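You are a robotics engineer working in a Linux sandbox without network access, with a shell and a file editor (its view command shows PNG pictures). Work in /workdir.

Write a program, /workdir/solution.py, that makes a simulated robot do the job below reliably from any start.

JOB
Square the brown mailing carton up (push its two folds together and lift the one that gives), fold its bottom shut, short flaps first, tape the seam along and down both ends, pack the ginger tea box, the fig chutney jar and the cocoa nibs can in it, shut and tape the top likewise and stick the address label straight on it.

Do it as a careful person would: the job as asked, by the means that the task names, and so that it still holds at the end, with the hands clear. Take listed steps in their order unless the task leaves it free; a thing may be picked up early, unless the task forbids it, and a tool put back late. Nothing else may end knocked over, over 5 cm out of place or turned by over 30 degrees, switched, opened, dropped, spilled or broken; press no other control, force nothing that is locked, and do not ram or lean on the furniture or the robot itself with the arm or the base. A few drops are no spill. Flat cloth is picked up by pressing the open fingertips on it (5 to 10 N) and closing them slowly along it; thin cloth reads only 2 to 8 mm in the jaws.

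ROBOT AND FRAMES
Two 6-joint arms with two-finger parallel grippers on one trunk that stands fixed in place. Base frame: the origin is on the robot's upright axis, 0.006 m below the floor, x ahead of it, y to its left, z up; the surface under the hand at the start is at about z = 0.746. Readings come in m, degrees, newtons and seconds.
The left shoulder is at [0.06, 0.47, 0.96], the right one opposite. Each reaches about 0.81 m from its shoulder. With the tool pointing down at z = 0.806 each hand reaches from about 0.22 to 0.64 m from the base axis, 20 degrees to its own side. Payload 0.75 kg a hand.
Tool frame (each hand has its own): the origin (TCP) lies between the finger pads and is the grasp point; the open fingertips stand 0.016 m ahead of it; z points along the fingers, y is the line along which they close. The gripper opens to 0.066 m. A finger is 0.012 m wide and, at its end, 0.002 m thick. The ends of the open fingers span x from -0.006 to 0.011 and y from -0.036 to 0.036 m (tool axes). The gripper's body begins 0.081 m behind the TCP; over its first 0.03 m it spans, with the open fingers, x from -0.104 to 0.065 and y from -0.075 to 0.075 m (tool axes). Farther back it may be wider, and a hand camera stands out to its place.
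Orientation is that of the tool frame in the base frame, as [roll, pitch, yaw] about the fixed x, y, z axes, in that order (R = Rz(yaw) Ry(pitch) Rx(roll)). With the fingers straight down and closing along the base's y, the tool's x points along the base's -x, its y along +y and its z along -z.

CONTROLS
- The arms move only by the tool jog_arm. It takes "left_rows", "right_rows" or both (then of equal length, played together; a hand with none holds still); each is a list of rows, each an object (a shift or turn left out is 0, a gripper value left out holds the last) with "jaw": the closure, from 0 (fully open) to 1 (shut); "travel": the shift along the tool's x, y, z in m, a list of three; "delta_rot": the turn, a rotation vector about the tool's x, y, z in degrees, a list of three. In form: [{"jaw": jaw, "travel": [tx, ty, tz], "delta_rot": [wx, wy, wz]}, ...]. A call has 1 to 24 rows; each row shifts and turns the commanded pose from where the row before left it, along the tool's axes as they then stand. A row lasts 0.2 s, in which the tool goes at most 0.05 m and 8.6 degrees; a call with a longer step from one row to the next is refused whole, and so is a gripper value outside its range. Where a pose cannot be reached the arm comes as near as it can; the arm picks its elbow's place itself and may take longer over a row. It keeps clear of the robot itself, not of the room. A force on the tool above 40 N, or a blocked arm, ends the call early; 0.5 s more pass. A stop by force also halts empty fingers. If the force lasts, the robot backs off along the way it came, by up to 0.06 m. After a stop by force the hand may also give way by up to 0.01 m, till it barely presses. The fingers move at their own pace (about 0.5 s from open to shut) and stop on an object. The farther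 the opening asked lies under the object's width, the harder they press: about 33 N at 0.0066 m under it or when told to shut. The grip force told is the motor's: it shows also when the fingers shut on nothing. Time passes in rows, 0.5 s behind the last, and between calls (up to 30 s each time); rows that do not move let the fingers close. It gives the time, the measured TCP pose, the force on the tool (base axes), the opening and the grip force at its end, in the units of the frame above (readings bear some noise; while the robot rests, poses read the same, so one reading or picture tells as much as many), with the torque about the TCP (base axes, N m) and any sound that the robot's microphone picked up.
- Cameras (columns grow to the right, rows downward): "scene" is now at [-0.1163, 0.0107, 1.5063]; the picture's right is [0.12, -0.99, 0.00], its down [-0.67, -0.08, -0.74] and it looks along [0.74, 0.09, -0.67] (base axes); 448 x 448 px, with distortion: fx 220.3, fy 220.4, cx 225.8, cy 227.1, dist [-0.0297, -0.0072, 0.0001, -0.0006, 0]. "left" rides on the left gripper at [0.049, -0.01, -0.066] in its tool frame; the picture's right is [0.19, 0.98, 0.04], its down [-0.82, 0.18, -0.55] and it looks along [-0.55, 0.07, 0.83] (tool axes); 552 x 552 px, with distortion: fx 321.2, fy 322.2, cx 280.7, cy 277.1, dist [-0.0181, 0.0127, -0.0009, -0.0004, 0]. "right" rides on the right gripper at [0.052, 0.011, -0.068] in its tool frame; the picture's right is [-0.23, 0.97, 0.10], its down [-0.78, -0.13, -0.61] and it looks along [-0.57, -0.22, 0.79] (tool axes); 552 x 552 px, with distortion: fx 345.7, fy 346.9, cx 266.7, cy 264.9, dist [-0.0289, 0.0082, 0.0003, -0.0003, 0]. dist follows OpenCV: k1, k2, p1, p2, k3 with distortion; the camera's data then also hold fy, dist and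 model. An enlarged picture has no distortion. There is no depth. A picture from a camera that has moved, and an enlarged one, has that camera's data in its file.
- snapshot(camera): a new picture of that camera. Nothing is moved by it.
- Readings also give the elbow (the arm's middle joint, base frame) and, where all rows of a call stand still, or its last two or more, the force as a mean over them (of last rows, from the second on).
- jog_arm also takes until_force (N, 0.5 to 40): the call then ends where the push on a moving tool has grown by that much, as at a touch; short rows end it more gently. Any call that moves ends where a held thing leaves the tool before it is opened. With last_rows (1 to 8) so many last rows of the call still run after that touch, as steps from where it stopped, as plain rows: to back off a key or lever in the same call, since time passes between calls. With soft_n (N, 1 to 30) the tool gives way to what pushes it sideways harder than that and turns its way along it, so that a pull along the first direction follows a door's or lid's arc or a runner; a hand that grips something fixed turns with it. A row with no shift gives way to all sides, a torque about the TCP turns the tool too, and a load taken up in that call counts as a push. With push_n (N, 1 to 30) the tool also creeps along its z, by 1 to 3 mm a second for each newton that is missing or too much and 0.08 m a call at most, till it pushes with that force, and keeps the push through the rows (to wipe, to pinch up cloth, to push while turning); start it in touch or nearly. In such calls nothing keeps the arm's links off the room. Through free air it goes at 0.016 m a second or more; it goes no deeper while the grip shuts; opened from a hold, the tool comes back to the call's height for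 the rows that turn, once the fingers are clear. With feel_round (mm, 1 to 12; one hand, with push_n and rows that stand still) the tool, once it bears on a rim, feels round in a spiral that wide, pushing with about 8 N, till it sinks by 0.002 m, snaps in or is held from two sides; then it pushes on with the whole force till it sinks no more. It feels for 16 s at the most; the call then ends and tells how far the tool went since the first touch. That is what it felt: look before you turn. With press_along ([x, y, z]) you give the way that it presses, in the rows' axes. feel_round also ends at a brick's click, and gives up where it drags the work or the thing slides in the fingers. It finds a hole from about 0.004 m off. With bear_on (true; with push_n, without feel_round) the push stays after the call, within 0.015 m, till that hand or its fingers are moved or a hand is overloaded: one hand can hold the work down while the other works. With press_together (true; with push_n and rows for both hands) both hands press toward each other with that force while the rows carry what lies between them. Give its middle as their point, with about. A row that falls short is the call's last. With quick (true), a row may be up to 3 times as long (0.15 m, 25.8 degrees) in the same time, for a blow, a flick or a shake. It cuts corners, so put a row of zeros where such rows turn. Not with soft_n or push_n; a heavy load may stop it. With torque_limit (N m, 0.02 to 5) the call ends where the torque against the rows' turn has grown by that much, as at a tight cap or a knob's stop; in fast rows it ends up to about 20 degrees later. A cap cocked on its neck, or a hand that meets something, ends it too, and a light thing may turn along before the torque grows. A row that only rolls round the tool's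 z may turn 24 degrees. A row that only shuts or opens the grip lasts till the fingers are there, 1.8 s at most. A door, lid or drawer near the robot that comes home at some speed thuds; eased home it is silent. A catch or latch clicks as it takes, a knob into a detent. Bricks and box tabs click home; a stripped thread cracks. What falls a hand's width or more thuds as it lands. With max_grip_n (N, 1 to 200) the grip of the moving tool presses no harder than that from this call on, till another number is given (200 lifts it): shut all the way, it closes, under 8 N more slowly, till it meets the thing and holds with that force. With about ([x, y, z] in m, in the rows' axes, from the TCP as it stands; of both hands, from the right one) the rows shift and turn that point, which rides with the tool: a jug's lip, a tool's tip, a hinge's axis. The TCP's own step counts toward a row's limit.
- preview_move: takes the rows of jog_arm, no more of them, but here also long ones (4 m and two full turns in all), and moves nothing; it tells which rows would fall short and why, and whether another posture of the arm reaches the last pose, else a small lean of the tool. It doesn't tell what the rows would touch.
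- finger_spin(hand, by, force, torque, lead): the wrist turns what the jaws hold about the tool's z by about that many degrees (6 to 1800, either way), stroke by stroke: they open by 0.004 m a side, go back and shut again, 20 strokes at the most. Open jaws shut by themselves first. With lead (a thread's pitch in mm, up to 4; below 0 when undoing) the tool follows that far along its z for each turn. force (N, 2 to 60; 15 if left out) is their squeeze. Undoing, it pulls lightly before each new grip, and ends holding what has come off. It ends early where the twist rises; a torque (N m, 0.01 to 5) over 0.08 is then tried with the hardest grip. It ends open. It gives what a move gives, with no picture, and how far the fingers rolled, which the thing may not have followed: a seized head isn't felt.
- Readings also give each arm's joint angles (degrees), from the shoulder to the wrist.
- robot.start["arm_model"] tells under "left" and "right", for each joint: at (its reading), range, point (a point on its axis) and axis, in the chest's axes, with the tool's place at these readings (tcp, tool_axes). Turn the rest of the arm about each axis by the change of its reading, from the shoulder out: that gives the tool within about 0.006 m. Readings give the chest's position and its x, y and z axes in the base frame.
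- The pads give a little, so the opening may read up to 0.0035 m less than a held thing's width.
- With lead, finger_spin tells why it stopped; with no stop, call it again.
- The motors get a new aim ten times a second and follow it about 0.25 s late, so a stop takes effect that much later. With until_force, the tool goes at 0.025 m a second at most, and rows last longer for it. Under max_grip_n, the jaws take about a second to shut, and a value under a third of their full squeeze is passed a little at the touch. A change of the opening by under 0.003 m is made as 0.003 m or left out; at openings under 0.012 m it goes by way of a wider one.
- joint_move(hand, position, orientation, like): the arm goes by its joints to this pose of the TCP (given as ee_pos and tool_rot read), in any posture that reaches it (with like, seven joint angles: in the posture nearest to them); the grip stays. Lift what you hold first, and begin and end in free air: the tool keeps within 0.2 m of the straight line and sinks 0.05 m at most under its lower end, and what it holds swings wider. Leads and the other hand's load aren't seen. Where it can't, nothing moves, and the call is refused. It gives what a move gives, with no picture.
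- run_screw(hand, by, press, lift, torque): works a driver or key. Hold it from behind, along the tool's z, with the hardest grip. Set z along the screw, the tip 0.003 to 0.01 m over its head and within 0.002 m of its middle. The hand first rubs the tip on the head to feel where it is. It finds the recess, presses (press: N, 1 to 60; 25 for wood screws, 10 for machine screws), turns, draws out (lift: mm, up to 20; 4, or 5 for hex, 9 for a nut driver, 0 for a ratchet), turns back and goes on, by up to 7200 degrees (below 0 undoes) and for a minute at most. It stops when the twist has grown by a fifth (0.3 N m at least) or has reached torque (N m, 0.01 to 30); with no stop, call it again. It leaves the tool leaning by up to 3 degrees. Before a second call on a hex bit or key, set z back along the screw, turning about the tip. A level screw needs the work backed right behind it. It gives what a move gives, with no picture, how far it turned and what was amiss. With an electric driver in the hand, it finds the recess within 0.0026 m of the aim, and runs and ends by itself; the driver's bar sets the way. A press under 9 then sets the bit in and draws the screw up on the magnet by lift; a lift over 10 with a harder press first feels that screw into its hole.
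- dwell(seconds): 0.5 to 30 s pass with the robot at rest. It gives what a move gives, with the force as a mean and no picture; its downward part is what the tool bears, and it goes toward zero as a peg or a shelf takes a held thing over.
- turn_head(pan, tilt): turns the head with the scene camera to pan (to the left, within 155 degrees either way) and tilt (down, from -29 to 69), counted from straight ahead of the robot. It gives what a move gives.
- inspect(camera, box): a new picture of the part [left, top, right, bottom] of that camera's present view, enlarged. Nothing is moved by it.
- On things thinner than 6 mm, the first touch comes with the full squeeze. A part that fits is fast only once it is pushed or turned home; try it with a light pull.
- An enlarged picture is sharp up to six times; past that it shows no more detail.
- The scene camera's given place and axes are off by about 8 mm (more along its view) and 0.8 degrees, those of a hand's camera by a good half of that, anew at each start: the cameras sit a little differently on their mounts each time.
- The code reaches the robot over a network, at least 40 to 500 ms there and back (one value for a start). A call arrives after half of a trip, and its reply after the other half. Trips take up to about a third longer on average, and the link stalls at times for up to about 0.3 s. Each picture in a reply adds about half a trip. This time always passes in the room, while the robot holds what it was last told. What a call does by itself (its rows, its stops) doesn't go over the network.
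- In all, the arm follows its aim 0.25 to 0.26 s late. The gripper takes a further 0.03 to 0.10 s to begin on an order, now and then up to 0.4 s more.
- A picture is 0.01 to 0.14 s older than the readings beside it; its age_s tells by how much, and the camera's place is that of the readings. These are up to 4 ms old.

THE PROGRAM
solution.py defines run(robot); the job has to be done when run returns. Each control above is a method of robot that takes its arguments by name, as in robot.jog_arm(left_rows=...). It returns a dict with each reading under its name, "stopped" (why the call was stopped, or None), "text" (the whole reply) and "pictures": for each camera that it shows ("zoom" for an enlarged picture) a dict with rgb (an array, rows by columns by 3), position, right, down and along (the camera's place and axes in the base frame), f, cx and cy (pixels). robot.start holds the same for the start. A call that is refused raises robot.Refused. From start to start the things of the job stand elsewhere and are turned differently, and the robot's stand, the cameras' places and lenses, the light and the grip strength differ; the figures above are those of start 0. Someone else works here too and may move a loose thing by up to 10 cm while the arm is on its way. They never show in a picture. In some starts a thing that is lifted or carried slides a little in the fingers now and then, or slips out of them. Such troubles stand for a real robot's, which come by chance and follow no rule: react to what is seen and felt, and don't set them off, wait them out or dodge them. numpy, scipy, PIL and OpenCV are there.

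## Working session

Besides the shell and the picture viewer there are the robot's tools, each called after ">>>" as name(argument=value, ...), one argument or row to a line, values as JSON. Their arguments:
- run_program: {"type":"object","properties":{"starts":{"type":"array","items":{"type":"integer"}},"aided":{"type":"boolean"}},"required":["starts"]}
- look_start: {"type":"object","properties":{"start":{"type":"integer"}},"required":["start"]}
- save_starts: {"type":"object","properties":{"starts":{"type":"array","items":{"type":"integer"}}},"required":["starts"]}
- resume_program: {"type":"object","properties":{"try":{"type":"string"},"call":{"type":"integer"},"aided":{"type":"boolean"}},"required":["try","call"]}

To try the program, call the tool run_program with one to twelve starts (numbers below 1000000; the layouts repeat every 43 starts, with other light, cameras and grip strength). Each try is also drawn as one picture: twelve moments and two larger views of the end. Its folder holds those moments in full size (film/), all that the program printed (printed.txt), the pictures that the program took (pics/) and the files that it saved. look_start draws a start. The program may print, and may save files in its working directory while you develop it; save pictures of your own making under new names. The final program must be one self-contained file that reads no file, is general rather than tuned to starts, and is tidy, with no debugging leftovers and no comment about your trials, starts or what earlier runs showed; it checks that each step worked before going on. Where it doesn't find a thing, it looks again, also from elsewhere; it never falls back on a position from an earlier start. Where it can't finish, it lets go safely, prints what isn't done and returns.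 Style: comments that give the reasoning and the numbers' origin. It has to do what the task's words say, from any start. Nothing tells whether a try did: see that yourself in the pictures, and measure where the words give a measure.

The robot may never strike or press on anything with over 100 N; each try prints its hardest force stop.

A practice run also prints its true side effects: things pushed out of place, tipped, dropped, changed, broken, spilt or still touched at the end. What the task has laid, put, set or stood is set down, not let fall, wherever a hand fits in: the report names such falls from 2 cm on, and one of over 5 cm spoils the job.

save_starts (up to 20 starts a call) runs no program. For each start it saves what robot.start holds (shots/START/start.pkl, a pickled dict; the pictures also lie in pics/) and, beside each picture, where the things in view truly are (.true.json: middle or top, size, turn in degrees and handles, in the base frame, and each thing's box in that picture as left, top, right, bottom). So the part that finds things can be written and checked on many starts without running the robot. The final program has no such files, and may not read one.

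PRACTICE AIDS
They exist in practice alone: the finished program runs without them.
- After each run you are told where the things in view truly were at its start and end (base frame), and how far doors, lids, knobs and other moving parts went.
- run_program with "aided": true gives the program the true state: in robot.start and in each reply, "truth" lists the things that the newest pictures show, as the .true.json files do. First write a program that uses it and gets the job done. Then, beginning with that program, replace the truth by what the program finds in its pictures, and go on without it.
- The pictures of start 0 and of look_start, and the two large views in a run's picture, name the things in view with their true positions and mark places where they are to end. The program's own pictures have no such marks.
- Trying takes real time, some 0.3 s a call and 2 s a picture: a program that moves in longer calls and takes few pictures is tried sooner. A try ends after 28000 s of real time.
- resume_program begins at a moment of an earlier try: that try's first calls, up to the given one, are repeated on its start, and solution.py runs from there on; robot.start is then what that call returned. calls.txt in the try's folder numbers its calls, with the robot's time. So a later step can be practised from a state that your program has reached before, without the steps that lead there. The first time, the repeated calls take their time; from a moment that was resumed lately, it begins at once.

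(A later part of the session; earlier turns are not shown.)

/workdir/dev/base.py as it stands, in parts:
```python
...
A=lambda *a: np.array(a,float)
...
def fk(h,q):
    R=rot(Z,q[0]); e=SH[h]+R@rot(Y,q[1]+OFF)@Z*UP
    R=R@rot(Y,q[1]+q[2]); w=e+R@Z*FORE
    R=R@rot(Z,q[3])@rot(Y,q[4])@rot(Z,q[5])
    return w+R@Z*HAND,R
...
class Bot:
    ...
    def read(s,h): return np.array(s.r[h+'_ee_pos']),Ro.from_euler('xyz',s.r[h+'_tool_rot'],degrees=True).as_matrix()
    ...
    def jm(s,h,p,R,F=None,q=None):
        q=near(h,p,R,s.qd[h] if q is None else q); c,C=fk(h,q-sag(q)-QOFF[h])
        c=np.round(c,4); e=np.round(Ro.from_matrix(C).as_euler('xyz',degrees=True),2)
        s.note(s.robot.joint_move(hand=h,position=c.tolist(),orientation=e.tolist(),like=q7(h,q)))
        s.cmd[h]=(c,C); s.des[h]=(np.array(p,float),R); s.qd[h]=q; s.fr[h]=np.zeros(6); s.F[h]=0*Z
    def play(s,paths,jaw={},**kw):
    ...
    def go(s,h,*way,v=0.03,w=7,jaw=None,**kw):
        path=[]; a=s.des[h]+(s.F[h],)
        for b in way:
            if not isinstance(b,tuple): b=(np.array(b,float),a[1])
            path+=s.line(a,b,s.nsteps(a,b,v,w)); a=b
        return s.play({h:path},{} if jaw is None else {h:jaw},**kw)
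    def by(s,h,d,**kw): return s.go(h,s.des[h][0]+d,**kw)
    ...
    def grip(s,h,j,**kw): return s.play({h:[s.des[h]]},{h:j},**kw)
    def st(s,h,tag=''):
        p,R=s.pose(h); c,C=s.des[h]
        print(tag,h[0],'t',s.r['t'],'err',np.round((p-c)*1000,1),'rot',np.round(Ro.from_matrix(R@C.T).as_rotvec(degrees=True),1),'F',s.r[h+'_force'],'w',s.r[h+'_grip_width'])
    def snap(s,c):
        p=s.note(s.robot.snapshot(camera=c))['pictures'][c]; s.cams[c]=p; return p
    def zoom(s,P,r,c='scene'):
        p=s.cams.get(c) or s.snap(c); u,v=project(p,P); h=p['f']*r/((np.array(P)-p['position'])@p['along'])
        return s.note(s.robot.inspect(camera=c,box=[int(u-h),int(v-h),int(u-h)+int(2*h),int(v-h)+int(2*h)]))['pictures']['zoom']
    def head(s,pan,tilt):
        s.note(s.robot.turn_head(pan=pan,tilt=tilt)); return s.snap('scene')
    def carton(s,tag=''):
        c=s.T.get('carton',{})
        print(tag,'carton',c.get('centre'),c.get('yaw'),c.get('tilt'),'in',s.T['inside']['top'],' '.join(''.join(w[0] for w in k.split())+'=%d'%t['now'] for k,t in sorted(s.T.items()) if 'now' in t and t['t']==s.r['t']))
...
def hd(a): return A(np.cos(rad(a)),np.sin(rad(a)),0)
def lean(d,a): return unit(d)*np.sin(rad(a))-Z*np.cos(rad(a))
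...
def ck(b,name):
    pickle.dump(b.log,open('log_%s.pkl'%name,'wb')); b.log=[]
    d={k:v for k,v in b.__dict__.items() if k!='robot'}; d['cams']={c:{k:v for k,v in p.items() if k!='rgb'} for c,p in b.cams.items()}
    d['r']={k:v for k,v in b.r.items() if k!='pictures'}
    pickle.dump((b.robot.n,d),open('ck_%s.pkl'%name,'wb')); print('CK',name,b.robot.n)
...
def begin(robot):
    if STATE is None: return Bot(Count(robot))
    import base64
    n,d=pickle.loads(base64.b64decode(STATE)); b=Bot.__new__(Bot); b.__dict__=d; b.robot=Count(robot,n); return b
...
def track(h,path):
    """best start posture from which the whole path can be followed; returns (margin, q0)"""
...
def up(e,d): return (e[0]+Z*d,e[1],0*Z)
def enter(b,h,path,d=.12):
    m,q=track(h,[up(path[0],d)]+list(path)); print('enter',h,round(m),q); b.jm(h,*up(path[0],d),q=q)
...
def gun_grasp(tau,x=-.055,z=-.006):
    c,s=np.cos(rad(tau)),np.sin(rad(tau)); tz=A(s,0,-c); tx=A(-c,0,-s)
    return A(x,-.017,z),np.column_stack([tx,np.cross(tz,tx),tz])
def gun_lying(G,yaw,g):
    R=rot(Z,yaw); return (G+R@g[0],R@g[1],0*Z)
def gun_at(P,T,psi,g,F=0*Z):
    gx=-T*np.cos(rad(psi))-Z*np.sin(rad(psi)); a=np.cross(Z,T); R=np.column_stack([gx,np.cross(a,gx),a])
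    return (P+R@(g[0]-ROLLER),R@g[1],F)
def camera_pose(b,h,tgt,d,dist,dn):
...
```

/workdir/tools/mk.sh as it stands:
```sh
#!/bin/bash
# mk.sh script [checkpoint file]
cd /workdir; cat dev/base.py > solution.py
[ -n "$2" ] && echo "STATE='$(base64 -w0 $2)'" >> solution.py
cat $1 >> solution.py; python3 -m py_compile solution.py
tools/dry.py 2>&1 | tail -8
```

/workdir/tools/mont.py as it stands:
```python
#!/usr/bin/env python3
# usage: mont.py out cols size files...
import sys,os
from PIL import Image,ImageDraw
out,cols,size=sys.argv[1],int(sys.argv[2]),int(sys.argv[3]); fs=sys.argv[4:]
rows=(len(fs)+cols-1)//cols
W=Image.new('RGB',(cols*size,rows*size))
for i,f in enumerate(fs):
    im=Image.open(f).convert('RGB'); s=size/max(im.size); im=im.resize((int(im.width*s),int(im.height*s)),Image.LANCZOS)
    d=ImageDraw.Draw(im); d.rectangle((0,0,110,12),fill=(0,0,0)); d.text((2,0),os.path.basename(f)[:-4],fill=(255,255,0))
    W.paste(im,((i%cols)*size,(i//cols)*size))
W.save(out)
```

```bash
cd /workdir && cat dev/e6.py dev/e7.py dev/e8.py dev/e9.py dev/e10.py dev/e11.py dev/e12.py; cat tools/dry.py tools/last.sh
```

```text
def run(robot):
    b=begin(robot); c=b.T['carton']; zt=b.zt=c['foot_top_z'][0]
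    u=hd(c['yaw']); v=np.cross(Z,u); C=A(*c['centre'][:2],zt)
    b.head(-15,52)
    def look(tag): b.zoom(C+u*.05+Z*.08,.27); b.carton(tag); b.st('left'); b.st('right')
    RL=frame(lean(u,25),v); RR=frame(lean(-u,46),-v)
    L=C-u*.1104; F=C+u*.2607; UPC=A(-.003,0,.016)
    b.jm('left',*at(L-u*.015+Z*.1,RL,UPC)); b.jm('right',*at(F+u*.015+Z*.1,RR,UPC))
    b.both((at(L-u*.01+Z*.005,RL,UPC,-3*Z),at(F+u*.01+Z*.0087,RR,UPC,-3*Z)),v=.01); b.st('left'); b.st('right')
    ck(b,'pre')
    for f in (8,14,20,26):
        b.both((at(L+Z*.005,RL,UPC,-3*Z+f*u),at(F+Z*.0087,RR,UPC,-3*Z-f*u)),v=.003); look('push%d'%f)
        b.both((at(L+Z*.005,RL,UPC,-3*Z+f*u),at(F+Z*.025-u*.001,RR,UPC,-f*u)),v=.003); look('lift%d'%f)
        if b.T['left wall']['now']>4: break
        b.both((at(L+Z*.005,RL,UPC,-3*Z+f*u),at(F+Z*.0087,RR,UPC,-3*Z-f*u)),v=.003)
    ck(b,'sq')
def run(robot):
    b=begin(robot); c=b.T['carton']; zt=b.zt
    u=hd(c['yaw']); v=np.cross(Z,u); C=A(*c['centre'][:2],zt)
    def look(tag): b.zoom(C+u*.08+Z*.08,.27); b.carton(tag); b.st('left'); b.st('right')
    RL=lambda t: frame(lean(u,t),v); RR=lambda t: frame(lean(-u,t),-v)
    UPC=A(-.003,0,.016)
    w=lambda a: u*np.cos(rad(a))+Z*np.sin(rad(a))
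    I=np.interp
    def arc(a,k=None,f=None):
        k=a if k is None else k
        L=C-u*.1104+Z*.0035+(u*.07-v*.04)*I(k,[15,55],[0,1]); B=L+u*.2208
        F=B+w(a)*.1503; f=I(k,[10,30],[8,4]); t=I(k,[45,85],[25,53]); hc=.012*np.sin(rad(t))-.0035
        return (at(L+Z*hc,RL(t),UPC,u*f*max(.3,np.cos(rad(a)))-2*Z),
                at(F,RR(I(k,[15,50,70],[46,30,20])),UPC,-w(a)*f))
    b.both(*[arc(a) for a in np.arange(10,102.6,2.5)]); look('102')
    ck(b,'sq102')
    b.by('right',u*.03+Z*.03,v=.005); look('rel')
    b.note(b.robot.dwell(seconds=10)); look('wait')
    b.by('left',-u*.02+Z*.01,v=.005); look('rel')
    ck(b,'sq')
def run(robot):
    b=begin(robot); c=b.T['carton']; zt=b.zt
    u=hd(c['yaw']); v=np.cross(Z,u); C=A(*c['centre'][:2],zt); C0=C.copy()
    def look(tag): b.zoom(C0+Z*.08,.27); b.carton(tag); b.st('right')
    RR=lambda t: frame(lean(-u,t),-v)
    UPC=A(-.003,0,.016)
    w=lambda a: u*np.cos(rad(a))+Z*np.sin(rad(a))
    I=np.interp
    p=b.des['left'][0]; b.go('left',p-u*.03+Z*.02,p-u*.06+Z*.12,p-u*.2+Z*.2); look('left off')
    B=C+u*.1104+Z*.0035
    def arc(a):
        F=B+w(a)*.1503+u*max(0,np.cos(rad(125))-np.cos(rad(a)))*.15
        return at(F,RR(20),UPC,-w(a)*I(a,[102,120],[4,0]))
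    b.go('right',*[arc(a) for a in np.arange(105,135.1,2.5)]); look('135')
    ck(b,'135')
    b.go('right',*[arc(a) for a in np.arange(135,160.1,2.5)]); look('160')
    c=b.T['carton']; p=b.des['right'][0]
    b.go('right',*[p+(w(a)-w(160))*.15+Z*(160-a)*.0003 for a in np.arange(160,120,-2)]); look('back120')
    b.go('right',*[p+(w(a)-w(160))*.15+Z*(160-a)*.0003 for a in np.arange(120,90,-2)]); look('back90')
    b.note(b.robot.dwell(seconds=10)); look('wait')
    ck(b,'sq')
def run(robot):
    b=begin(robot); c=b.T['carton']; zt=b.zt
    u=hd(c['yaw']); v=np.cross(Z,u); M=(A(*c['centre'])+b.T['back wall']['centre'])/2
    def look(tag): b.zoom(M+Z*.05+u*.04,.27); b.carton(tag); b.st('left'); b.st('right')
    def hold(M,roll,gap=0,f=5):
        out=[]
        for s in (1,-1):
            R=rot(u,roll)@frame(s*u,s*v)
            out.append(at(M+rot(u,roll)@Z*.04-s*u*(.114+gap),R,TIP,s*u*f))
        return tuple(out)
    M2=A(*M[:2],zt+.126)+u*.04-v*.05
    way=[hold(M,0,.015,0),hold(M,0),hold(M2+Z*.05,0)]+[hold(M2+Z*.05,-a) for a in range(10,91,10)]+[hold(M2,-90)]
    for i,h in enumerate(SH): enter(b,h,[x[i] for x in way])
    b.both(way[0]); b.both(way[1],v=.005); look('grip')
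    b.both(*way[2:-1],v=.015); look('rolled')
    b.both(way[-1],v=.008); look('down')
    b.both(hold(M2,-90,.02,0),v=.005); b.both((Z*.18,Z*.18)); look('free')
    ck(b,'stood')
CORN=[A(x,y,.016) for x in(-.003,.009) for y in(-.002,.002)]
def touch(p,n,R,F=0*Z):
    """shut tip centred at p, just touching the plane through p with outward normal n"""
    d=min((R@(c-TIP))@n for c in CORN); return at(p-n*d,R,TIP,F)
def run(robot):
    b=begin(robot); zt=b.zt
    M,u,v=boxpose(b); M0=M.copy()
    def look(tag): b.zoom(M0+Z*.17,.22); b.carton(tag)
    b.play({h:[b.des[h]] for h in SH},{h:1 for h in SH})
    H=.1255+.047
    def arc(s,a,R,gap=0):
        d=s*u; w=lambda a: Z*np.cos(rad(a))+d*np.sin(rad(a))
        return touch(M-d*.1104+Z*H+w(a)*I(a,[0,45,90,135],[.055,.055,.04,.035])+w(a-90)*(.0035+gap),w(a-90),R)
    pair=lambda a,gap=0: tuple(arc(s,a,frame(lean(s*u,50),s*v),gap) for s in(1,-1))
    for i,h in enumerate(SH): enter(b,h,[pair(0,.015)[i],pair(90)[i]],.03)
    b.both(pair(0,.015))
    b.both(*[pair(a) for a in range(0,31,5)]); look('30')
    b.both(*[pair(a) for a in range(30,91,5)]); look('90')
    b.both(*[pair(a) for a in range(90,20,-10)]); look(' rel')
    b.both(*[pair(a) for a in range(30,91,10)]); b.note(b.robot.dwell(seconds=15)); look('90 wait')
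    b.both(*[pair(a) for a in range(90,20,-10)]); look(' rel')
    b.both(*[pair(a) for a in range(30,111,10)]); look('110')
    b.both(*[pair(a) for a in range(110,20,-10)]); look(' rel')
    b.both((-u*.12+Z*.05,Z*.08))
    ck(b,'short0')
    R=frame(-Z,u); M,u,v=boxpose(b)
    enter(b,'right',[arc(-1,45,R),arc(1,135,R)],.09)
    for s,a1 in((-1,125),(1,140)):
        b.go('right',up(arc(s,45,R),.06),*[arc(s,a,R) for a in range(45,a1+1,5)]); look('at%d'%a1); b.st('right')
        b.go('right',*[arc(s,a,R) for a in range(a1,44,-5)],up(arc(s,45,R),.06)); look(' rel')
    ck(b,'short')
def run(robot):
    b=begin(robot); zt=b.zt
    M,u,v=boxpose(b); M0=M.copy()
    def look(tag): b.zoom(M0+Z*.17,.22); b.carton(tag)
    b.play({h:[b.des[h]] for h in SH},{h:1 for h in SH})
    H=.1255+.047
    def arc(s,a,R,gap=0):
        d=s*u; w=lambda a: Z*np.cos(rad(a))+d*np.sin(rad(a))
        return touch(M-d*.1104+Z*H+w(a)*I(a,[0,45,90,135],[.055,.055,.048,.035])+w(a-90)*(.0035+gap),w(a-90),R,w(a+90)*2*(gap==0))
    pair=lambda a,gap=0: tuple(arc(s,a,frame(lean(s*u,53),s*v),gap) for s in(1,-1))
    for i,h in enumerate(SH): enter(b,h,[pair(0,.015)[i],pair(90)[i]],.03)
    b.both(pair(0,.015))
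    b.both(*[pair(a) for a in range(0,31,5)])
    for n in (0,1,2,4):
        b.both(*[pair(a) for a in range(30,96,5)]); b.st('left'); b.st('right')
        for i in range(n): b.note(b.robot.dwell(seconds=30))
        look('held %d'%n)
        b.both(*[pair(a) for a in range(90,20,-10)]); look(' rel')
    b.note(b.robot.dwell(seconds=30)); look(' wait')
def run(robot):
    b=begin(robot); zt=b.zt=.737
    b.head(-15,52)
    G=A(.431,-.574,zt); gx=hd(-35); gy=hd(55)
    c=robot.start['pictures']['right']; p0,R0=b.read('right')
    cp=R0.T@(np.array(c['position'])-p0); cR=R0.T@np.column_stack([c['right'],c['down'],c['along']])
    out=[]
    for tgt,d,dist,dn in [(G+gx*.1,-Z,.2,gx),(G-gx*.07,-Z,.2,gx),(G,-Z,.33,gx),(G+gx*.06+Z*.03,lean(gy,55),.24,-Z),(G-gx*.07+Z*.03,lean(gy,55),.24,-Z),(G-gx*.1+Z*.03,lean(gx,35),.22,gx),(G+gx*.06+Z*.03,lean(-gy,55),.24,-Z)]:
        R=frame(d,dn)@cR.T; p=tgt-d*dist-R@cp
        try: b.jm('right',p,R)
        except Exception as e: print(e); continue
        out.append(true_cam(b,'right',b.snap('right')))
    print([t for k,t in b.T.items() if 'gun' in k or 'tape' in k])
    pickle.dump(out,open('gun.pkl','wb'))
#!/usr/bin/env python3
# dry run of solution.py against a kinematic stub, to catch plain errors
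import sys,pickle,json,numpy as np,runpy,os,io,contextlib
from scipy.spatial.transform import Rotation as Ro
st=sys.argv[1] if len(sys.argv)>1 else '16'
G=runpy.run_path('/workdir/solution.py')
S=pickle.load(open(f'/workdir/shots/{st}/start.pkl','rb')); S['truth']=json.load(open(f'/workdir/shots/{st}/pics/000_scene.true.json'))['things']
class Stub:
    class Refused(Exception): pass
    start=S; n=0
    def __getattr__(s,k):
        def f(**kw):
            Stub.n+=1; json.dumps(kw)
            r=dict(S); r['text']=''; r['stopped']=None; r['pictures']=dict(S['pictures'],zoom=S['pictures']['scene']); return r
        return f
os.makedirs('/tmp/dry',exist_ok=True); os.chdir('/tmp/dry')
with contextlib.redirect_stdout(io.StringIO()): G['run'](Stub())
print('dry ok',Stub.n,'calls')
#!/bin/bash
# montage of the last run's pictures: last.sh cols size [pattern]
cd /workdir; R=$(ls -d runs/* | tail -1); tools/mont.py /tmp/m.png ${1:-4} ${2:-448} $(ls $R/pics/*.png | grep -v '/000_' | grep -E "${3:-zoom|left|right}"); echo $R; date
```

```bash
cd /workdir && ls runs | tail -8; ls runs/023* runs/023*/pics; tools/mont.py /tmp/m.png 3 552 $(ls runs/023*/pics/*right.png | grep -v 000_)
```

```text
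017_start16
018_start16
019_start16
020_start16
021_start16
022_start16
023_start16
024_start16
runs/023_start16:
calls.txt
film
film.png
gun.pkl
pics
printed.txt
solution.py

runs/023_start16/pics:
000_left.json
000_left.png
000_right.json
000_right.png
000_scene.json
000_scene.png
002_scene.json
002_scene.png
004_right.json
004_right.png
007_right.json
007_right.png
009_right.json
009_right.png
011_right.json
011_right.png
014_right.json
014_right.png
016_right.json
016_right.png
```

View /tmp/m.png

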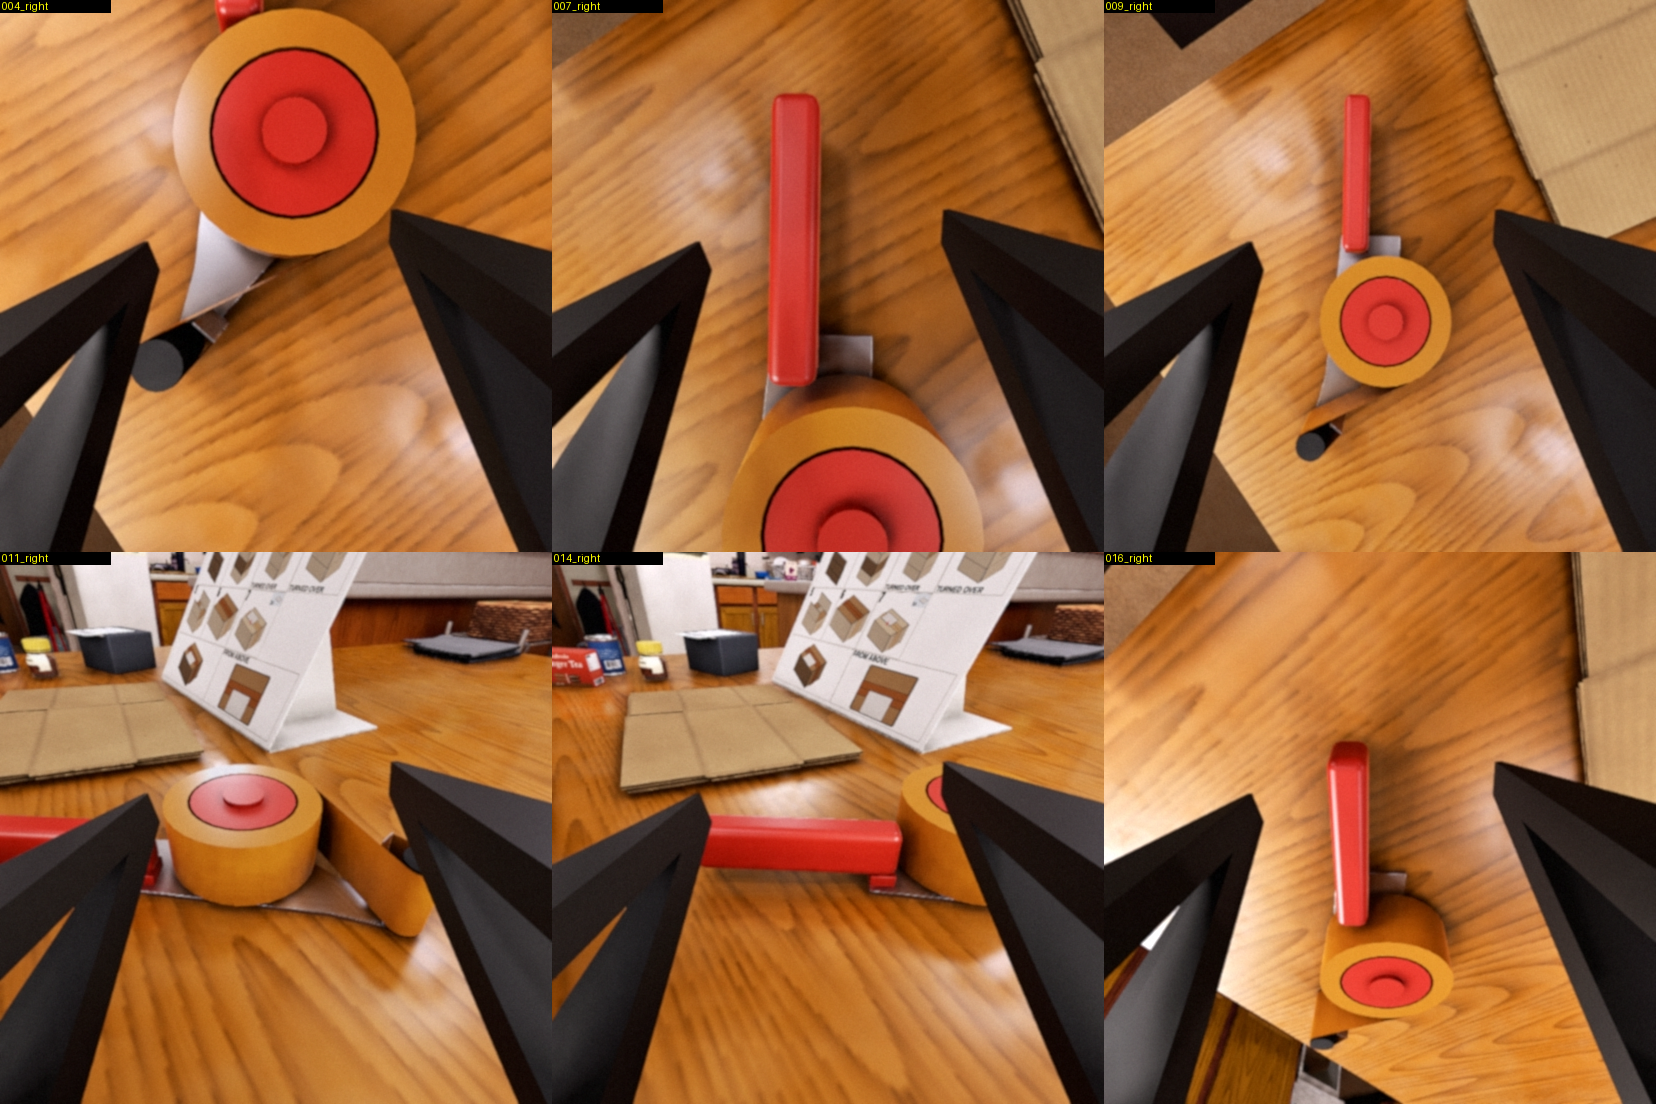

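```bash
cd /workdir && cat > dev/e13.py <<'EOF'
def run(robot):
    b=begin(robot); zt=b.zt=.737; c=b.T['carton']
    u=hd(c['yaw']); v=np.cross(Z,u); C=A(*c['centre'][:2],zt)
    b.head(-15,52)
    def look(tag):
        b.zoom(C+u*.15+Z*.1,.25); b.snap('left'); b.carton(tag); b.st('right'); t=b.T.get('red tape gun'); print('   ',t and (t['centre'],t['handles'],t['yaw'],t['tilt'],t['t']),[k for k in b.T if 'tape' in k])
    b.jm('left',*camera_pose(b,'left',C+u*.11-v*.07+Z*.03,lean(hd(-60),78),.27,-Z))
    g=b.g=gun_grasp(45); P=gun_lying(A(.431,-.574,.766),-35,g)
    enter(b,'right',[P],.08); b.go('right',P,v=.01); b.grip('right',1); b.st('right')
    b.by('right',Z*.15,v=.015); look('lifted')
    S=C+u*.07-v*.07+Z*(.0122+.012)
    way=[gun_at(S,u,55,g),gun_at(S+u*.1,u,55,g)]
    enter(b,'right',way,.05); look('over')
    ck(b,'over')
EOF
tools/mk.sh dev/e13.py
```

```text
    b.jm('left',*camera_pose(b,'left',C+u*.11-v*.07+Z*.03,lean(hd(-60),78),.27,-Z))
    ~~~~^^^^^^^^^^^^^^^^^^^^^^^^^^^^^^^^^^^^^^^^^^^^^^^^^^^^^^^^^^^^^^^^^^^^^^^^^^^
  File "/workdir/solution.py", line 83, in jm
    q=near(h,p,R,s.qd[h] if q is None else q); c,C=fk(h,q-sag(q)-QOFF[h])
  File "/workdir/solution.py", line 61, in near
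    if not S: raise RuntimeError('no ik %s %s %s'%(h,p,R[:,2]))
              ^^^^^^^^^^^^^^^^^^^^^^^^^^^^^^^^^^^^^^^^^^^^^^^^^
RuntimeError: no ik left [ 0.255  -0.0718  0.8034] [ 0.4633 -0.7836  0.414 ]
```

```bash
cd /workdir && python3 - <<'EOF'
import re
s=open('dev/e13.py').read()
s=s.replace("lean(hd(-60),78),.27,-Z)","lean(hd(-60),75),.29,Z)")
open('dev/e13.py','w').write(s)
EOF
tools/mk.sh dev/e13.py
```

```text
dry ok 12 calls
```

>>> run_program(
  starts=[16],
  aided=true,
)

```text
start 16: the program crashed; ended at 15 s after 10 calls; force stops 0; side effects: parcel gun is still touched; picture: runs/025_start16/film.png
truly, at the start (base frame, m): brown mailing carton middle [0.44, -0.133, 0.739], turned -101.0 degrees; ginger tea box middle [0.271, 0.129, 0.766], turned -34.0 degrees; brown mailing carton inside top [0.396, -0.124, 0.815], turned -101.0 degrees; fig chutney jar middle [0.41, 0.119, 0.77], turned -80.0 degrees; cocoa nibs can middle [0.339, 0.207, 0.77], turned -114.0 degrees; address label middle [0.537, 0.135, 0.812], turned -70.0 degrees; brown mailing carton front bottom flap middle [0.352, -0.116, 0.739], turned to 0.0 degrees (shut 90.0, open 0.0); brown mailing carton back bottom flap middle [0.324, -0.263, 0.748], turned to 0.0 degrees (shut 90.0, open 0.0); brown mailing carton back wall middle [0.412, -0.28, 0.748], turned to 178.0 degrees (shut 90.0, open 0.0); brown mailing carton left bottom flap middle [0.363, -0.082, 0.745], turned to 0.0 degrees (shut 90.0, open 0.0); brown mailing carton left wall middle [0.446, -0.098, 0.745], turned to 2.0 degrees (shut 90.0, open 0.0); brown mailing carton front top flap middle [0.527, -0.149, 0.739], turned to 0.0 degrees (shut 90.0, open 0.0); brown mailing carton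 back top flap middle [0.499, -0.296, 0.748], turned to 0.0 degrees (shut 90.0, open 0.0); brown mailing carton left top flap middle [0.53, -0.114, 0.745], turned to 0.0 degrees (shut 90.0, open 0.0); label feeder middle [0.561, 0.144, 0.774], turned -70.0 degrees; carton leaflet middle [0.695, -0.222, 0.87], turned -92.0 degrees
truly, at the end (base frame, m): brown mailing carton middle [0.44, -0.133, 0.739], turned -101.0 degrees; ginger tea box middle [0.271, 0.129, 0.766], turned -34.0 degrees; brown mailing carton inside top [0.396, -0.124, 0.815], turned -101.0 degrees; fig chutney jar middle [0.41, 0.119, 0.77], turned -80.0 degrees; address label middle [0.537, 0.135, 0.812], turned -70.0 degrees; red tape gun middle [0.431, -0.572, 0.914], turned -35.0 degrees; brown mailing carton left bottom flap middle [0.363, -0.082, 0.745], turned to 0.0 degrees (shut 90.0, open 0.0); brown mailing carton front bottom flap middle [0.352, -0.116, 0.739], turned to 0.0 degrees (shut 90.0, open 0.0); brown mailing carton left wall middle [0.446, -0.098, 0.745], turned to 2.0 degrees (shut 90.0, open 0.0); brown mailing carton back bottom flap middle [0.324, -0.263, 0.748], turned to 0.0 degrees (shut 90.0, open 0.0); brown mailing carton right bottom flap middle [0.322, -0.298, 0.741], turned to -0.0 degrees (shut 90.0, open 0.0); brown mailing carton back wall middle [0.412, -0.28, 0.748], turned to 178.0 degrees (shut 90.0, open 0.0); brown mailing carton left top flap middle [0.53, -0.114, 0.745], turned to 0.0 degrees (shut 90.0, open 0.0); brown mailing carton front top flap middle [0.527, -0.149, 0.739], turned to 0.0 degrees (shut 90.0, open 0.0); brown mailing carton back top flap middle [0.499, -0.296, 0.748], turned to 0.0 degrees (shut 90.0, open 0.0); label feeder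 middle [0.561, 0.144, 0.774], turned -70.0 degrees
truly, parts that move: brown mailing carton front bottom flap turns from 90 (shut) to 0 (open) degrees: 0 at the start, 0 to 0 on the way, 0 at the end; brown mailing carton back bottom flap turns from 90 (shut) to 0 (open) degrees: 0 at the start, 0 to 0 on the way, 0 at the end; brown mailing carton back wall turns from 90 (shut) to 0 (open) degrees: 178 at the start, 178 to 178 on the way, 178 at the end; brown mailing carton left bottom flap turns from 90 (shut) to 0 (open) degrees: 0 at the start, 0 to 0 on the way, 0 at the end; brown mailing carton left wall turns from 90 (shut) to 0 (open) degrees: 2 at the start, 2 to 2 on the way, 2 at the end; brown mailing carton front top flap turns from 90 (shut) to 0 (open) degrees: 0 at the start, 0 to 0 on the way, 0 at the end; brown mailing carton back top flap turns from 90 (shut) to 0 (open) degrees: 0 at the start, 0 to 0 on the way, 0 at the end; brown mailing carton left top flap turns from 90 (shut) to 0 (open) degrees: 0 at the start, 0 to 0 on the way, 0 at the end
enter right 23 [ -1.527    3.6936 152.3666  57.1146 -27.6727 -28.8095]
 r t 11.0 err [-0.7 -0.3  0.2] rot [ 0.2 -0.2 -0.1] F [-6.2, -0.4, 16.7] w 0.0218
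lifted carton [0.44, -0.133, 0.739] -101.0 0 in [0.396, -0.124, 0.815] bbf=0 btf=0 bw=178 fbf=0 ftf=0 lbf=0 ltf=0 lw=2 rbf=0
 r t 14.0 err [-2.2  1.8 -5. ] rot [0.2 1.  0.4] F [0.5, 0.2, -9.8] w 0.0218
    ([0.431, -0.572, 0.914], [[0.344, -0.533, 0.906]], -35.0, 5, 14.0) ['red tape gun']
enter right 25 [ 13.064   15.4555  99.3992  42.159  101.0887   3.6219]
Traceback (most recent call last):
  File "solution.py", line 228, in run
    enter(b,'right',way,.05); look('over')
    ~~~~~^^^^^^^^^^^^^^^^^^^
  File "solution.py", line 185, in enter
    m,q=track(h,[up(path[0],d)]+list(path)); print('enter',h,round(m),q); b.jm(h,*up(path[0],d),q=q)
                                                                          ~~~~^^^^^^^^^^^^^^^^^^^^^^
  File "solution.py", line 85, in jm
    s.note(s.robot.joint_move(hand=h,position=c.tolist(),orientation=e.tolist(),like=q7(h,q)))
           ~~~~~~~~~~~~~~~~~~^^^^^^^^^^^^^^^^^^^^^^^^^^^^^^^^^^^^^^^^^^^^^^^^^^^^^^^^^^^^^^^^
  File "solution.py", line 156, in f
    return getattr(s._r,k)(**kw)
           ~~~~~~~~~~~~~~~^^^^^^
Refused: it found no way there; nothing moved
```

```bash
cd /workdir && cat >> dev/base.py <<'EOF'
def jgo(b,h,*qs,step=4,**kw):
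    path=[]; q0=b.qd[h]
    for q in qs:
        n=max(1,int(np.ceil(np.abs(q-q0).max()/step))); path+=[fk(h,q0+(q-q0)*k/n) for k in range(1,n+1)]; q0=q
    r=b.play({h:path},**kw); print('jgo',h,np.round(b.q(h)-q0,1)); return r
def enter2(b,h,path,d=.12,hi=.2):
    m,q=track(h,[up(path[0],hi),up(path[0],d)]+list(path)); print('enter',h,round(m),q); jgo(b,h,q); b.go(h,up(path[0],d))
EOF
sed -i "s/enter(b,'right',way,.05)/enter2(b,'right',way,.05,.12)/" dev/e13.py; tools/mk.sh dev/e13.py
```

```text
dry ok 14 calls
```

>>> run_program(
  starts=[16],
  aided=true,
)

```text
start 16: the program ran to its end; ended at 25 s after 14 calls; force stops 0; side effects: parcel gun is still touched; picture: runs/026_start16/film.png
truly, at the start (base frame, m): brown mailing carton middle [0.44, -0.133, 0.739], turned -101.0 degrees; ginger tea box middle [0.271, 0.129, 0.766], turned -34.0 degrees; brown mailing carton inside top [0.396, -0.124, 0.815], turned -101.0 degrees; fig chutney jar middle [0.41, 0.119, 0.77], turned -80.0 degrees; cocoa nibs can middle [0.339, 0.207, 0.77], turned -114.0 degrees; address label middle [0.537, 0.135, 0.812], turned -70.0 degrees; brown mailing carton front bottom flap middle [0.352, -0.116, 0.739], turned to 0.0 degrees (shut 90.0, open 0.0); brown mailing carton back bottom flap middle [0.324, -0.263, 0.748], turned to 0.0 degrees (shut 90.0, open 0.0); brown mailing carton back wall middle [0.412, -0.28, 0.748], turned to 178.0 degrees (shut 90.0, open 0.0); brown mailing carton left bottom flap middle [0.363, -0.082, 0.745], turned to 0.0 degrees (shut 90.0, open 0.0); brown mailing carton left wall middle [0.446, -0.098, 0.745], turned to 2.0 degrees (shut 90.0, open 0.0); brown mailing carton front top flap middle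 [0.527, -0.149, 0.739], turned to 0.0 degrees (shut 90.0, open 0.0); brown mailing carton back top flap middle [0.499, -0.296, 0.748], turned to 0.0 degrees (shut 90.0, open 0.0); brown mailing carton left top flap middle [0.53, -0.114, 0.745], turned to 0.0 degrees (shut 90.0, open 0.0); label feeder middle [0.561, 0.144, 0.774], turned -70.0 degrees; carton leaflet middle [0.695, -0.222, 0.87], turned -92.0 degrees
truly, at the end (base frame, m): brown mailing carton middle [0.44, -0.133, 0.739], turned -101.0 degrees; ginger tea box middle [0.271, 0.129, 0.766], turned -34.0 degrees; brown mailing carton inside top [0.396, -0.124, 0.815], turned -101.0 degrees; fig chutney jar middle [0.41, 0.119, 0.77], turned -80.0 degrees; cocoa nibs can middle [0.339, 0.207, 0.77], turned -114.0 degrees; address label middle [0.537, 0.135, 0.812], turned -70.0 degrees; red tape gun middle [0.351, -0.224, 0.946], turned 69.0 degrees; brown mailing carton left bottom flap middle [0.363, -0.082, 0.745], turned to 0.0 degrees (shut 90.0, open 0.0); brown mailing carton front bottom flap middle [0.352, -0.116, 0.739], turned to 0.0 degrees (shut 90.0, open 0.0); brown mailing carton left wall middle [0.446, -0.098, 0.745], turned to 2.0 degrees (shut 90.0, open 0.0); brown mailing carton back bottom flap middle [0.324, -0.263, 0.748], turned to 0.0 degrees (shut 90.0, open 0.0); brown mailing carton right bottom flap middle [0.322, -0.298, 0.741], turned to -0.0 degrees (shut 90.0, open 0.0); brown mailing carton back wall middle [0.412, -0.28, 0.748], turned to 178.0 degrees (shut 90.0, open 0.0); brown mailing carton back top flap middle [0.499, -0.296, 0.748], turned to 0.0 degrees (shut 90.0, open 0.0); brown mailing carton left top flap middle [0.53, -0.114, 0.745], turned to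 0.0 degrees (shut 90.0, open 0.0); brown mailing carton front top flap middle [0.527, -0.149, 0.739], turned to 0.0 degrees (shut 90.0, open 0.0)
truly, parts that move: brown mailing carton front bottom flap turns from 90 (shut) to 0 (open) degrees: 0 at the start, 0 to 0 on the way, 0 at the end; brown mailing carton back bottom flap turns from 90 (shut) to 0 (open) degrees: 0 at the start, 0 to 0 on the way, 0 at the end; brown mailing carton back wall turns from 90 (shut) to 0 (open) degrees: 178 at the start, 178 to 178 on the way, 178 at the end; brown mailing carton left bottom flap turns from 90 (shut) to 0 (open) degrees: 0 at the start, 0 to 0 on the way, 0 at the end; brown mailing carton left wall turns from 90 (shut) to 0 (open) degrees: 2 at the start, 2 to 2 on the way, 2 at the end; brown mailing carton front top flap turns from 90 (shut) to 0 (open) degrees: 0 at the start, 0 to 0 on the way, 0 at the end; brown mailing carton back top flap turns from 90 (shut) to 0 (open) degrees: 0 at the start, 0 to 0 on the way, 0 at the end; brown mailing carton left top flap turns from 90 (shut) to 0 (open) degrees: 0 at the start, 0 to 0 on the way, 0 at the end
enter right 23 [ -1.527    3.6936 152.3666  57.1146 -27.6727 -28.8095]
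 r t 11.0 err [-0.7 -0.3  0.2] rot [ 0.2 -0.2 -0.1] F [-6.2, -0.4, 16.7] w 0.0218
lifted carton [0.44, -0.133, 0.739] -101.0 0 in [0.396, -0.124, 0.815] bbf=0 btf=0 bw=178 fbf=0 ftf=0 lbf=0 ltf=0 lw=2 rbf=0
 r t 14.0 err [-2.2  1.8 -5. ] rot [0.2 1.  0.4] F [0.5, 0.2, -9.8] w 0.0218
    ([0.431, -0.572, 0.914], [[0.344, -0.533, 0.906]], -35.0, 5, 14.0) ['red tape gun']
enter right 16 [ 13.064   11.2205  91.3897  44.5064 110.013   12.3356]
jgo right [-0.2  0.5  0.  -0.6 -0.1  0.5]
over carton [0.44, -0.133, 0.739] -101.0 0 in [0.396, -0.124, 0.815] bbf=0 btf=0 bw=178 fbf=0 ftf=0 lbf=0 ltf=0 lw=2 rbf=0
 r t 24.5 err [ 1.3 -1.  -3.4] rot [-1.   0.4  0.2] F [2.6, -0.2, 1.2] w 0.0218
    ([0.351, -0.224, 0.946], [[0.329, -0.287, 1.014]], 69.0, 85, 24.5) ['red tape gun']
CK over 14
```

```bash
cd /workdir && tools/last.sh 4 448
```

```text
runs/026_start16
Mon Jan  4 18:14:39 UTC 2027
```

View /tmp/m.png

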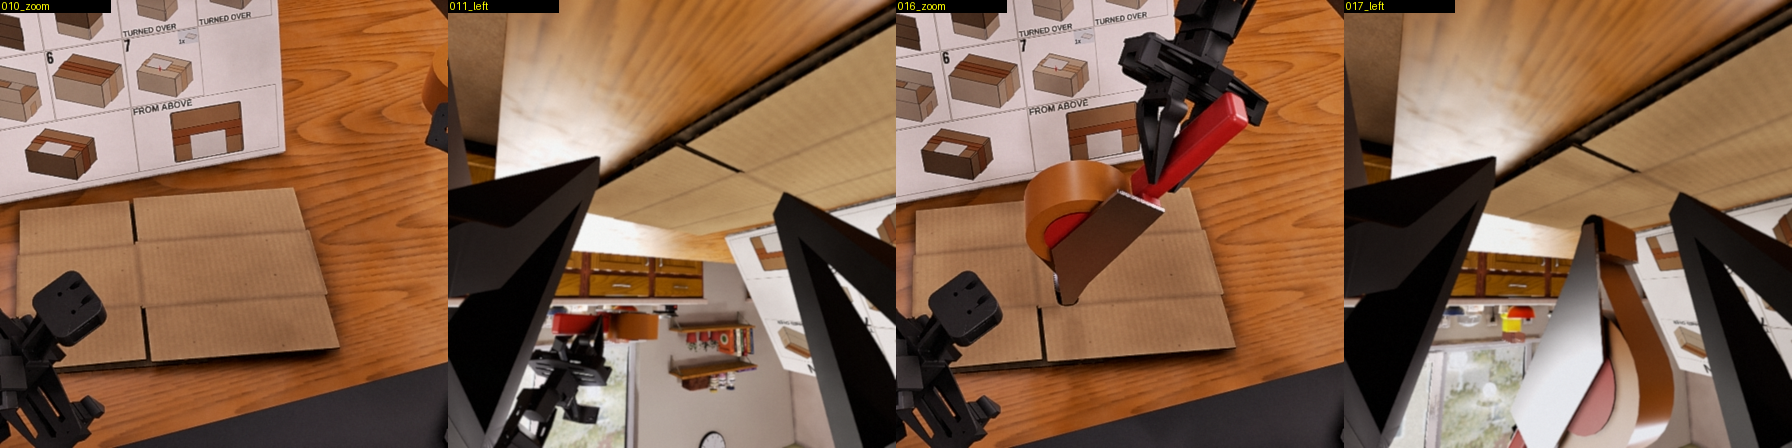

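```bash
cd /workdir && cat > dev/e14.py <<'EOF'
def run(robot):
    b=begin(robot); zt=b.zt; c=b.T['carton']
    u=hd(c['yaw']); v=np.cross(Z,u); C=A(*c['centre'][:2],zt)
    def look(tag,P):
        b.zoom(P+Z*.04,.13); b.snap('left'); b.zoom(P+Z*.01,.06,'left'); b.carton(tag); b.st('right'); t=b.T.get('red tape gun'); print('   ',t and (t['centre'],t['handles'],t['yaw'],t['tilt'],t['t']),[k for k in b.T if 'tape' in k])
    g=b.g=gun_grasp(49)
    S=C+u*.07-v*.07+Z*(.0122+.012)
    b.go('right',gun_at(S+Z*.02,u,55,g,3*Z)); look('above',S)
    b.go('right',gun_at(S,u,55,g,-2*Z),v=.005); look('down',S)
    b.go('right',gun_at(S+u*.03,u,55,g,-2*Z),v=.005); look('3cm',S+u*.02)
    b.go('right',gun_at(S+u*.08,u,55,g,-2*Z),v=.005); look('8cm',S+u*.06)
    ck(b,'laid')
    b.go('right',gun_at(S+u*.10+Z*.02,u,55,g,3*Z),v=.005); look('lift',S+u*.08)
    b.go('right',gun_at(S+u*.10+Z*.02,u,90,g,3*Z),v=.005); look('90',S+u*.08)
    b.go('right',gun_at(S+u*.10+Z*.02,u,120,g,3*Z),v=.005); look('120',S+u*.08)
EOF
tools/mk.sh dev/e14.py runs/026_start16/ck_over.pkl
```

```text
    return s.play({h:path},{} if jaw is None else {h:jaw},**kw)
           ~~~~~~^^^^^^^^^^^^^^^^^^^^^^^^^^^^^^^^^^^^^^^^^^^^^^
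  File "/workdir/solution.py", line 93, in play
    q=near(h,*s.des[h],s.qd[h]); s.fr[h]=np.clip(s.fr[h]+5*(q-s.qd[h]),-FRIC,FRIC); s.qd[h]=q
  File "/workdir/solution.py", line 61, in near
    if not S: raise RuntimeError('no ik %s %s %s'%(h,p,R[:,2]))
              ^^^^^^^^^^^^^^^^^^^^^^^^^^^^^^^^^^^^^^^^^^^^^^^^^
RuntimeError: no ik right [ 0.3564 -0.1648  0.9367] [-0.7129 -0.2291 -0.6628]
```

```bash
cd /workdir && sed -i '$d' dev/e14.py && tools/mk.sh dev/e14.py runs/026_start16/ck_over.pkl
```

```text
dry ok 24 calls
```

>>> resume_program(
  try="026_start16",
  call=14,
  aided=true,
)

```text
start 16: the program ran to its end; ended at 47 s after 24 calls; force stops 0; side effects: parcel gun is still touched; picture: runs/027_start16/film.png
truly, at the start (base frame, m): brown mailing carton middle [0.44, -0.133, 0.739], turned -101.0 degrees; ginger tea box middle [0.271, 0.129, 0.766], turned -34.0 degrees; brown mailing carton inside top [0.396, -0.124, 0.815], turned -101.0 degrees; fig chutney jar middle [0.41, 0.119, 0.77], turned -80.0 degrees; cocoa nibs can middle [0.339, 0.207, 0.77], turned -114.0 degrees; address label middle [0.537, 0.135, 0.812], turned -70.0 degrees; brown mailing carton front bottom flap middle [0.352, -0.116, 0.739], turned to 0.0 degrees (shut 90.0, open 0.0); brown mailing carton back bottom flap middle [0.324, -0.263, 0.748], turned to 0.0 degrees (shut 90.0, open 0.0); brown mailing carton back wall middle [0.412, -0.28, 0.748], turned to 178.0 degrees (shut 90.0, open 0.0); brown mailing carton left bottom flap middle [0.363, -0.082, 0.745], turned to 0.0 degrees (shut 90.0, open 0.0); brown mailing carton left wall middle [0.446, -0.098, 0.745], turned to 2.0 degrees (shut 90.0, open 0.0); brown mailing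 carton front top flap middle [0.527, -0.149, 0.739], turned to 0.0 degrees (shut 90.0, open 0.0); brown mailing carton back top flap middle [0.499, -0.296, 0.748], turned to 0.0 degrees (shut 90.0, open 0.0); brown mailing carton left top flap middle [0.53, -0.114, 0.745], turned to 0.0 degrees (shut 90.0, open 0.0); label feeder middle [0.561, 0.144, 0.774], turned -70.0 degrees; carton leaflet middle [0.695, -0.222, 0.87], turned -92.0 degrees
truly, at the end (base frame, m): brown mailing carton middle [0.44, -0.133, 0.739], turned -101.0 degrees; ginger tea box middle [0.271, 0.129, 0.766], turned -34.0 degrees; brown mailing carton inside top [0.396, -0.124, 0.815], turned -101.0 degrees; fig chutney jar middle [0.41, 0.119, 0.77], turned -80.0 degrees; address label middle [0.537, 0.135, 0.812], turned -70.0 degrees; red tape gun middle [0.35, -0.235, 0.919], turned -13.0 degrees; brown mailing carton left bottom flap middle [0.363, -0.082, 0.745], turned to 0.0 degrees (shut 90.0, open 0.0); brown mailing carton front bottom flap middle [0.352, -0.116, 0.739], turned to 0.0 degrees (shut 90.0, open 0.0); brown mailing carton left wall middle [0.446, -0.098, 0.745], turned to 2.0 degrees (shut 90.0, open 0.0); brown mailing carton back bottom flap middle [0.324, -0.263, 0.748], turned to 0.1 degrees (shut 90.0, open 0.0); brown mailing carton right bottom flap middle [0.322, -0.298, 0.741], turned to 0.0 degrees (shut 90.0, open 0.0); brown mailing carton back wall middle [0.412, -0.28, 0.748], turned to 178.0 degrees (shut 90.0, open 0.0); brown mailing carton back top flap middle [0.499, -0.296, 0.748], turned to 0.0 degrees (shut 90.0, open 0.0); brown mailing carton left top flap middle [0.53, -0.114, 0.745], turned to 0.0 degrees (shut 90.0, open 0.0); brown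 mailing carton front top flap middle [0.527, -0.149, 0.739], turned to 0.0 degrees (shut 90.0, open 0.0); label feeder middle [0.561, 0.144, 0.774], turned -70.0 degrees
truly, parts that move: brown mailing carton front bottom flap turns from 90 (shut) to 0 (open) degrees: 0 at the start, 0 to 0 on the way, 0 at the end; brown mailing carton back bottom flap turns from 90 (shut) to 0 (open) degrees: 0 at the start, 0 to 0.1 on the way, 0.1 at the end; brown mailing carton back wall turns from 90 (shut) to 0 (open) degrees: 178 at the start, 178 to 178 on the way, 178 at the end; brown mailing carton left bottom flap turns from 90 (shut) to 0 (open) degrees: 0 at the start, 0 to 0 on the way, 0 at the end; brown mailing carton left wall turns from 90 (shut) to 0 (open) degrees: 2 at the start, 2 to 2 on the way, 2 at the end; brown mailing carton front top flap turns from 90 (shut) to 0 (open) degrees: 0 at the start, 0 to 0 on the way, 0 at the end; brown mailing carton back top flap turns from 90 (shut) to 0 (open) degrees: 0 at the start, 0 to 0 on the way, 0 at the end; brown mailing carton left top flap turns from 90 (shut) to 0 (open) degrees: 0 at the start, 0 to 0 on the way, 0 at the end
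above carton [0.44, -0.133, 0.739] -101.0 0 in [0.396, -0.124, 0.815] bbf=0 btf=0 bw=178 fbf=0 ftf=0 lbf=0 ltf=0 lw=2 rbf=0
 r t 26.4 err [ 0.4 -2.  -2.7] rot [-0.8  1.1 -0. ] F [4.7, 1.3, 0.1] w 0.0218
    ([0.354, -0.226, 0.919], [[0.327, -0.287, 0.986]], 63.0, 82, 26.4) ['red tape gun']
down carton [0.44, -0.133, 0.739] -101.0 0 in [0.396, -0.124, 0.815] bbf=0 btf=0 bw=178 fbf=0 ftf=0 lbf=0 ltf=0 lw=2 rbf=0
 r t 29.2 err [2.8 0.2 1.5] rot [ 0.9 -0.9  0.6] F [2.6, -0.4, 10.2] w 0.0218
    ([0.356, -0.222, 0.905], [[0.328, -0.286, 0.969]], 62.0, 81, 29.2) ['red tape gun']
3cm carton [0.44, -0.133, 0.739] -101.0 0 in [0.396, -0.124, 0.815] bbf=0 btf=0 bw=178 fbf=0 ftf=0 lbf=0 ltf=0 lw=2 rbf=0
 r t 32.4 err [1.1 2.1 0.3] rot [ 1.  -1.   0.8] F [11.6, 3.6, -1.6] w 0.0218
    ([0.35, -0.25, 0.905], [[0.321, -0.315, 0.969]], 62.0, 81, 32.4) ['red tape gun']
8cm carton [0.44, -0.133, 0.742] -101.0 2 in [0.395, -0.127, 0.819] bbf=0 btf=0 bw=178 fbf=0 ftf=0 lbf=0 ltf=0 lw=2 rbf=0
 r t 36.5 err [ 1.1  0.6 -0. ] rot [ 0.6 -0.8  0.6] F [11.9, 2.5, -1.8] w 0.0218
    ([0.34, -0.301, 0.904], [[0.311, -0.365, 0.968]], 62.0, 81, 36.5) ['red tape gun']
CK laid 30
lift carton [0.44, -0.133, 0.739] -101.0 0 in [0.396, -0.124, 0.815] bbf=0 btf=0 bw=178 fbf=0 ftf=0 lbf=0 ltf=0 lw=2 rbf=0
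 r t 39.6 err [-1.9 -0.5 -0.7] rot [-0.6  1.  -0. ] F [0.2, 1.5, -11.7] w 0.0218
    ([0.333, -0.323, 0.922], [[0.305, -0.385, 0.989]], 63.0, 82, 39.6) ['red tape gun']
90 carton [0.44, -0.133, 0.739] -101.0 0 in [0.396, -0.124, 0.815] bbf=0 btf=0 bw=178 fbf=0 ftf=0 lbf=0 ltf=0 lw=2 rbf=0
 r t 46.2 err [-1.9 -0.1  0.9] rot [-0.3  0.  -0.1] F [-12.9, -6.8, -6.1] w 0.0218
    ([0.35, -0.235, 0.919], [[0.331, -0.249, 1.012]], -13.0, 80, 46.2) ['red tape gun']
```

```bash
cd /workdir && tools/last.sh 4 448 zoom
```

```text
runs/027_start16
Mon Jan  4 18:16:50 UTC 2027
```

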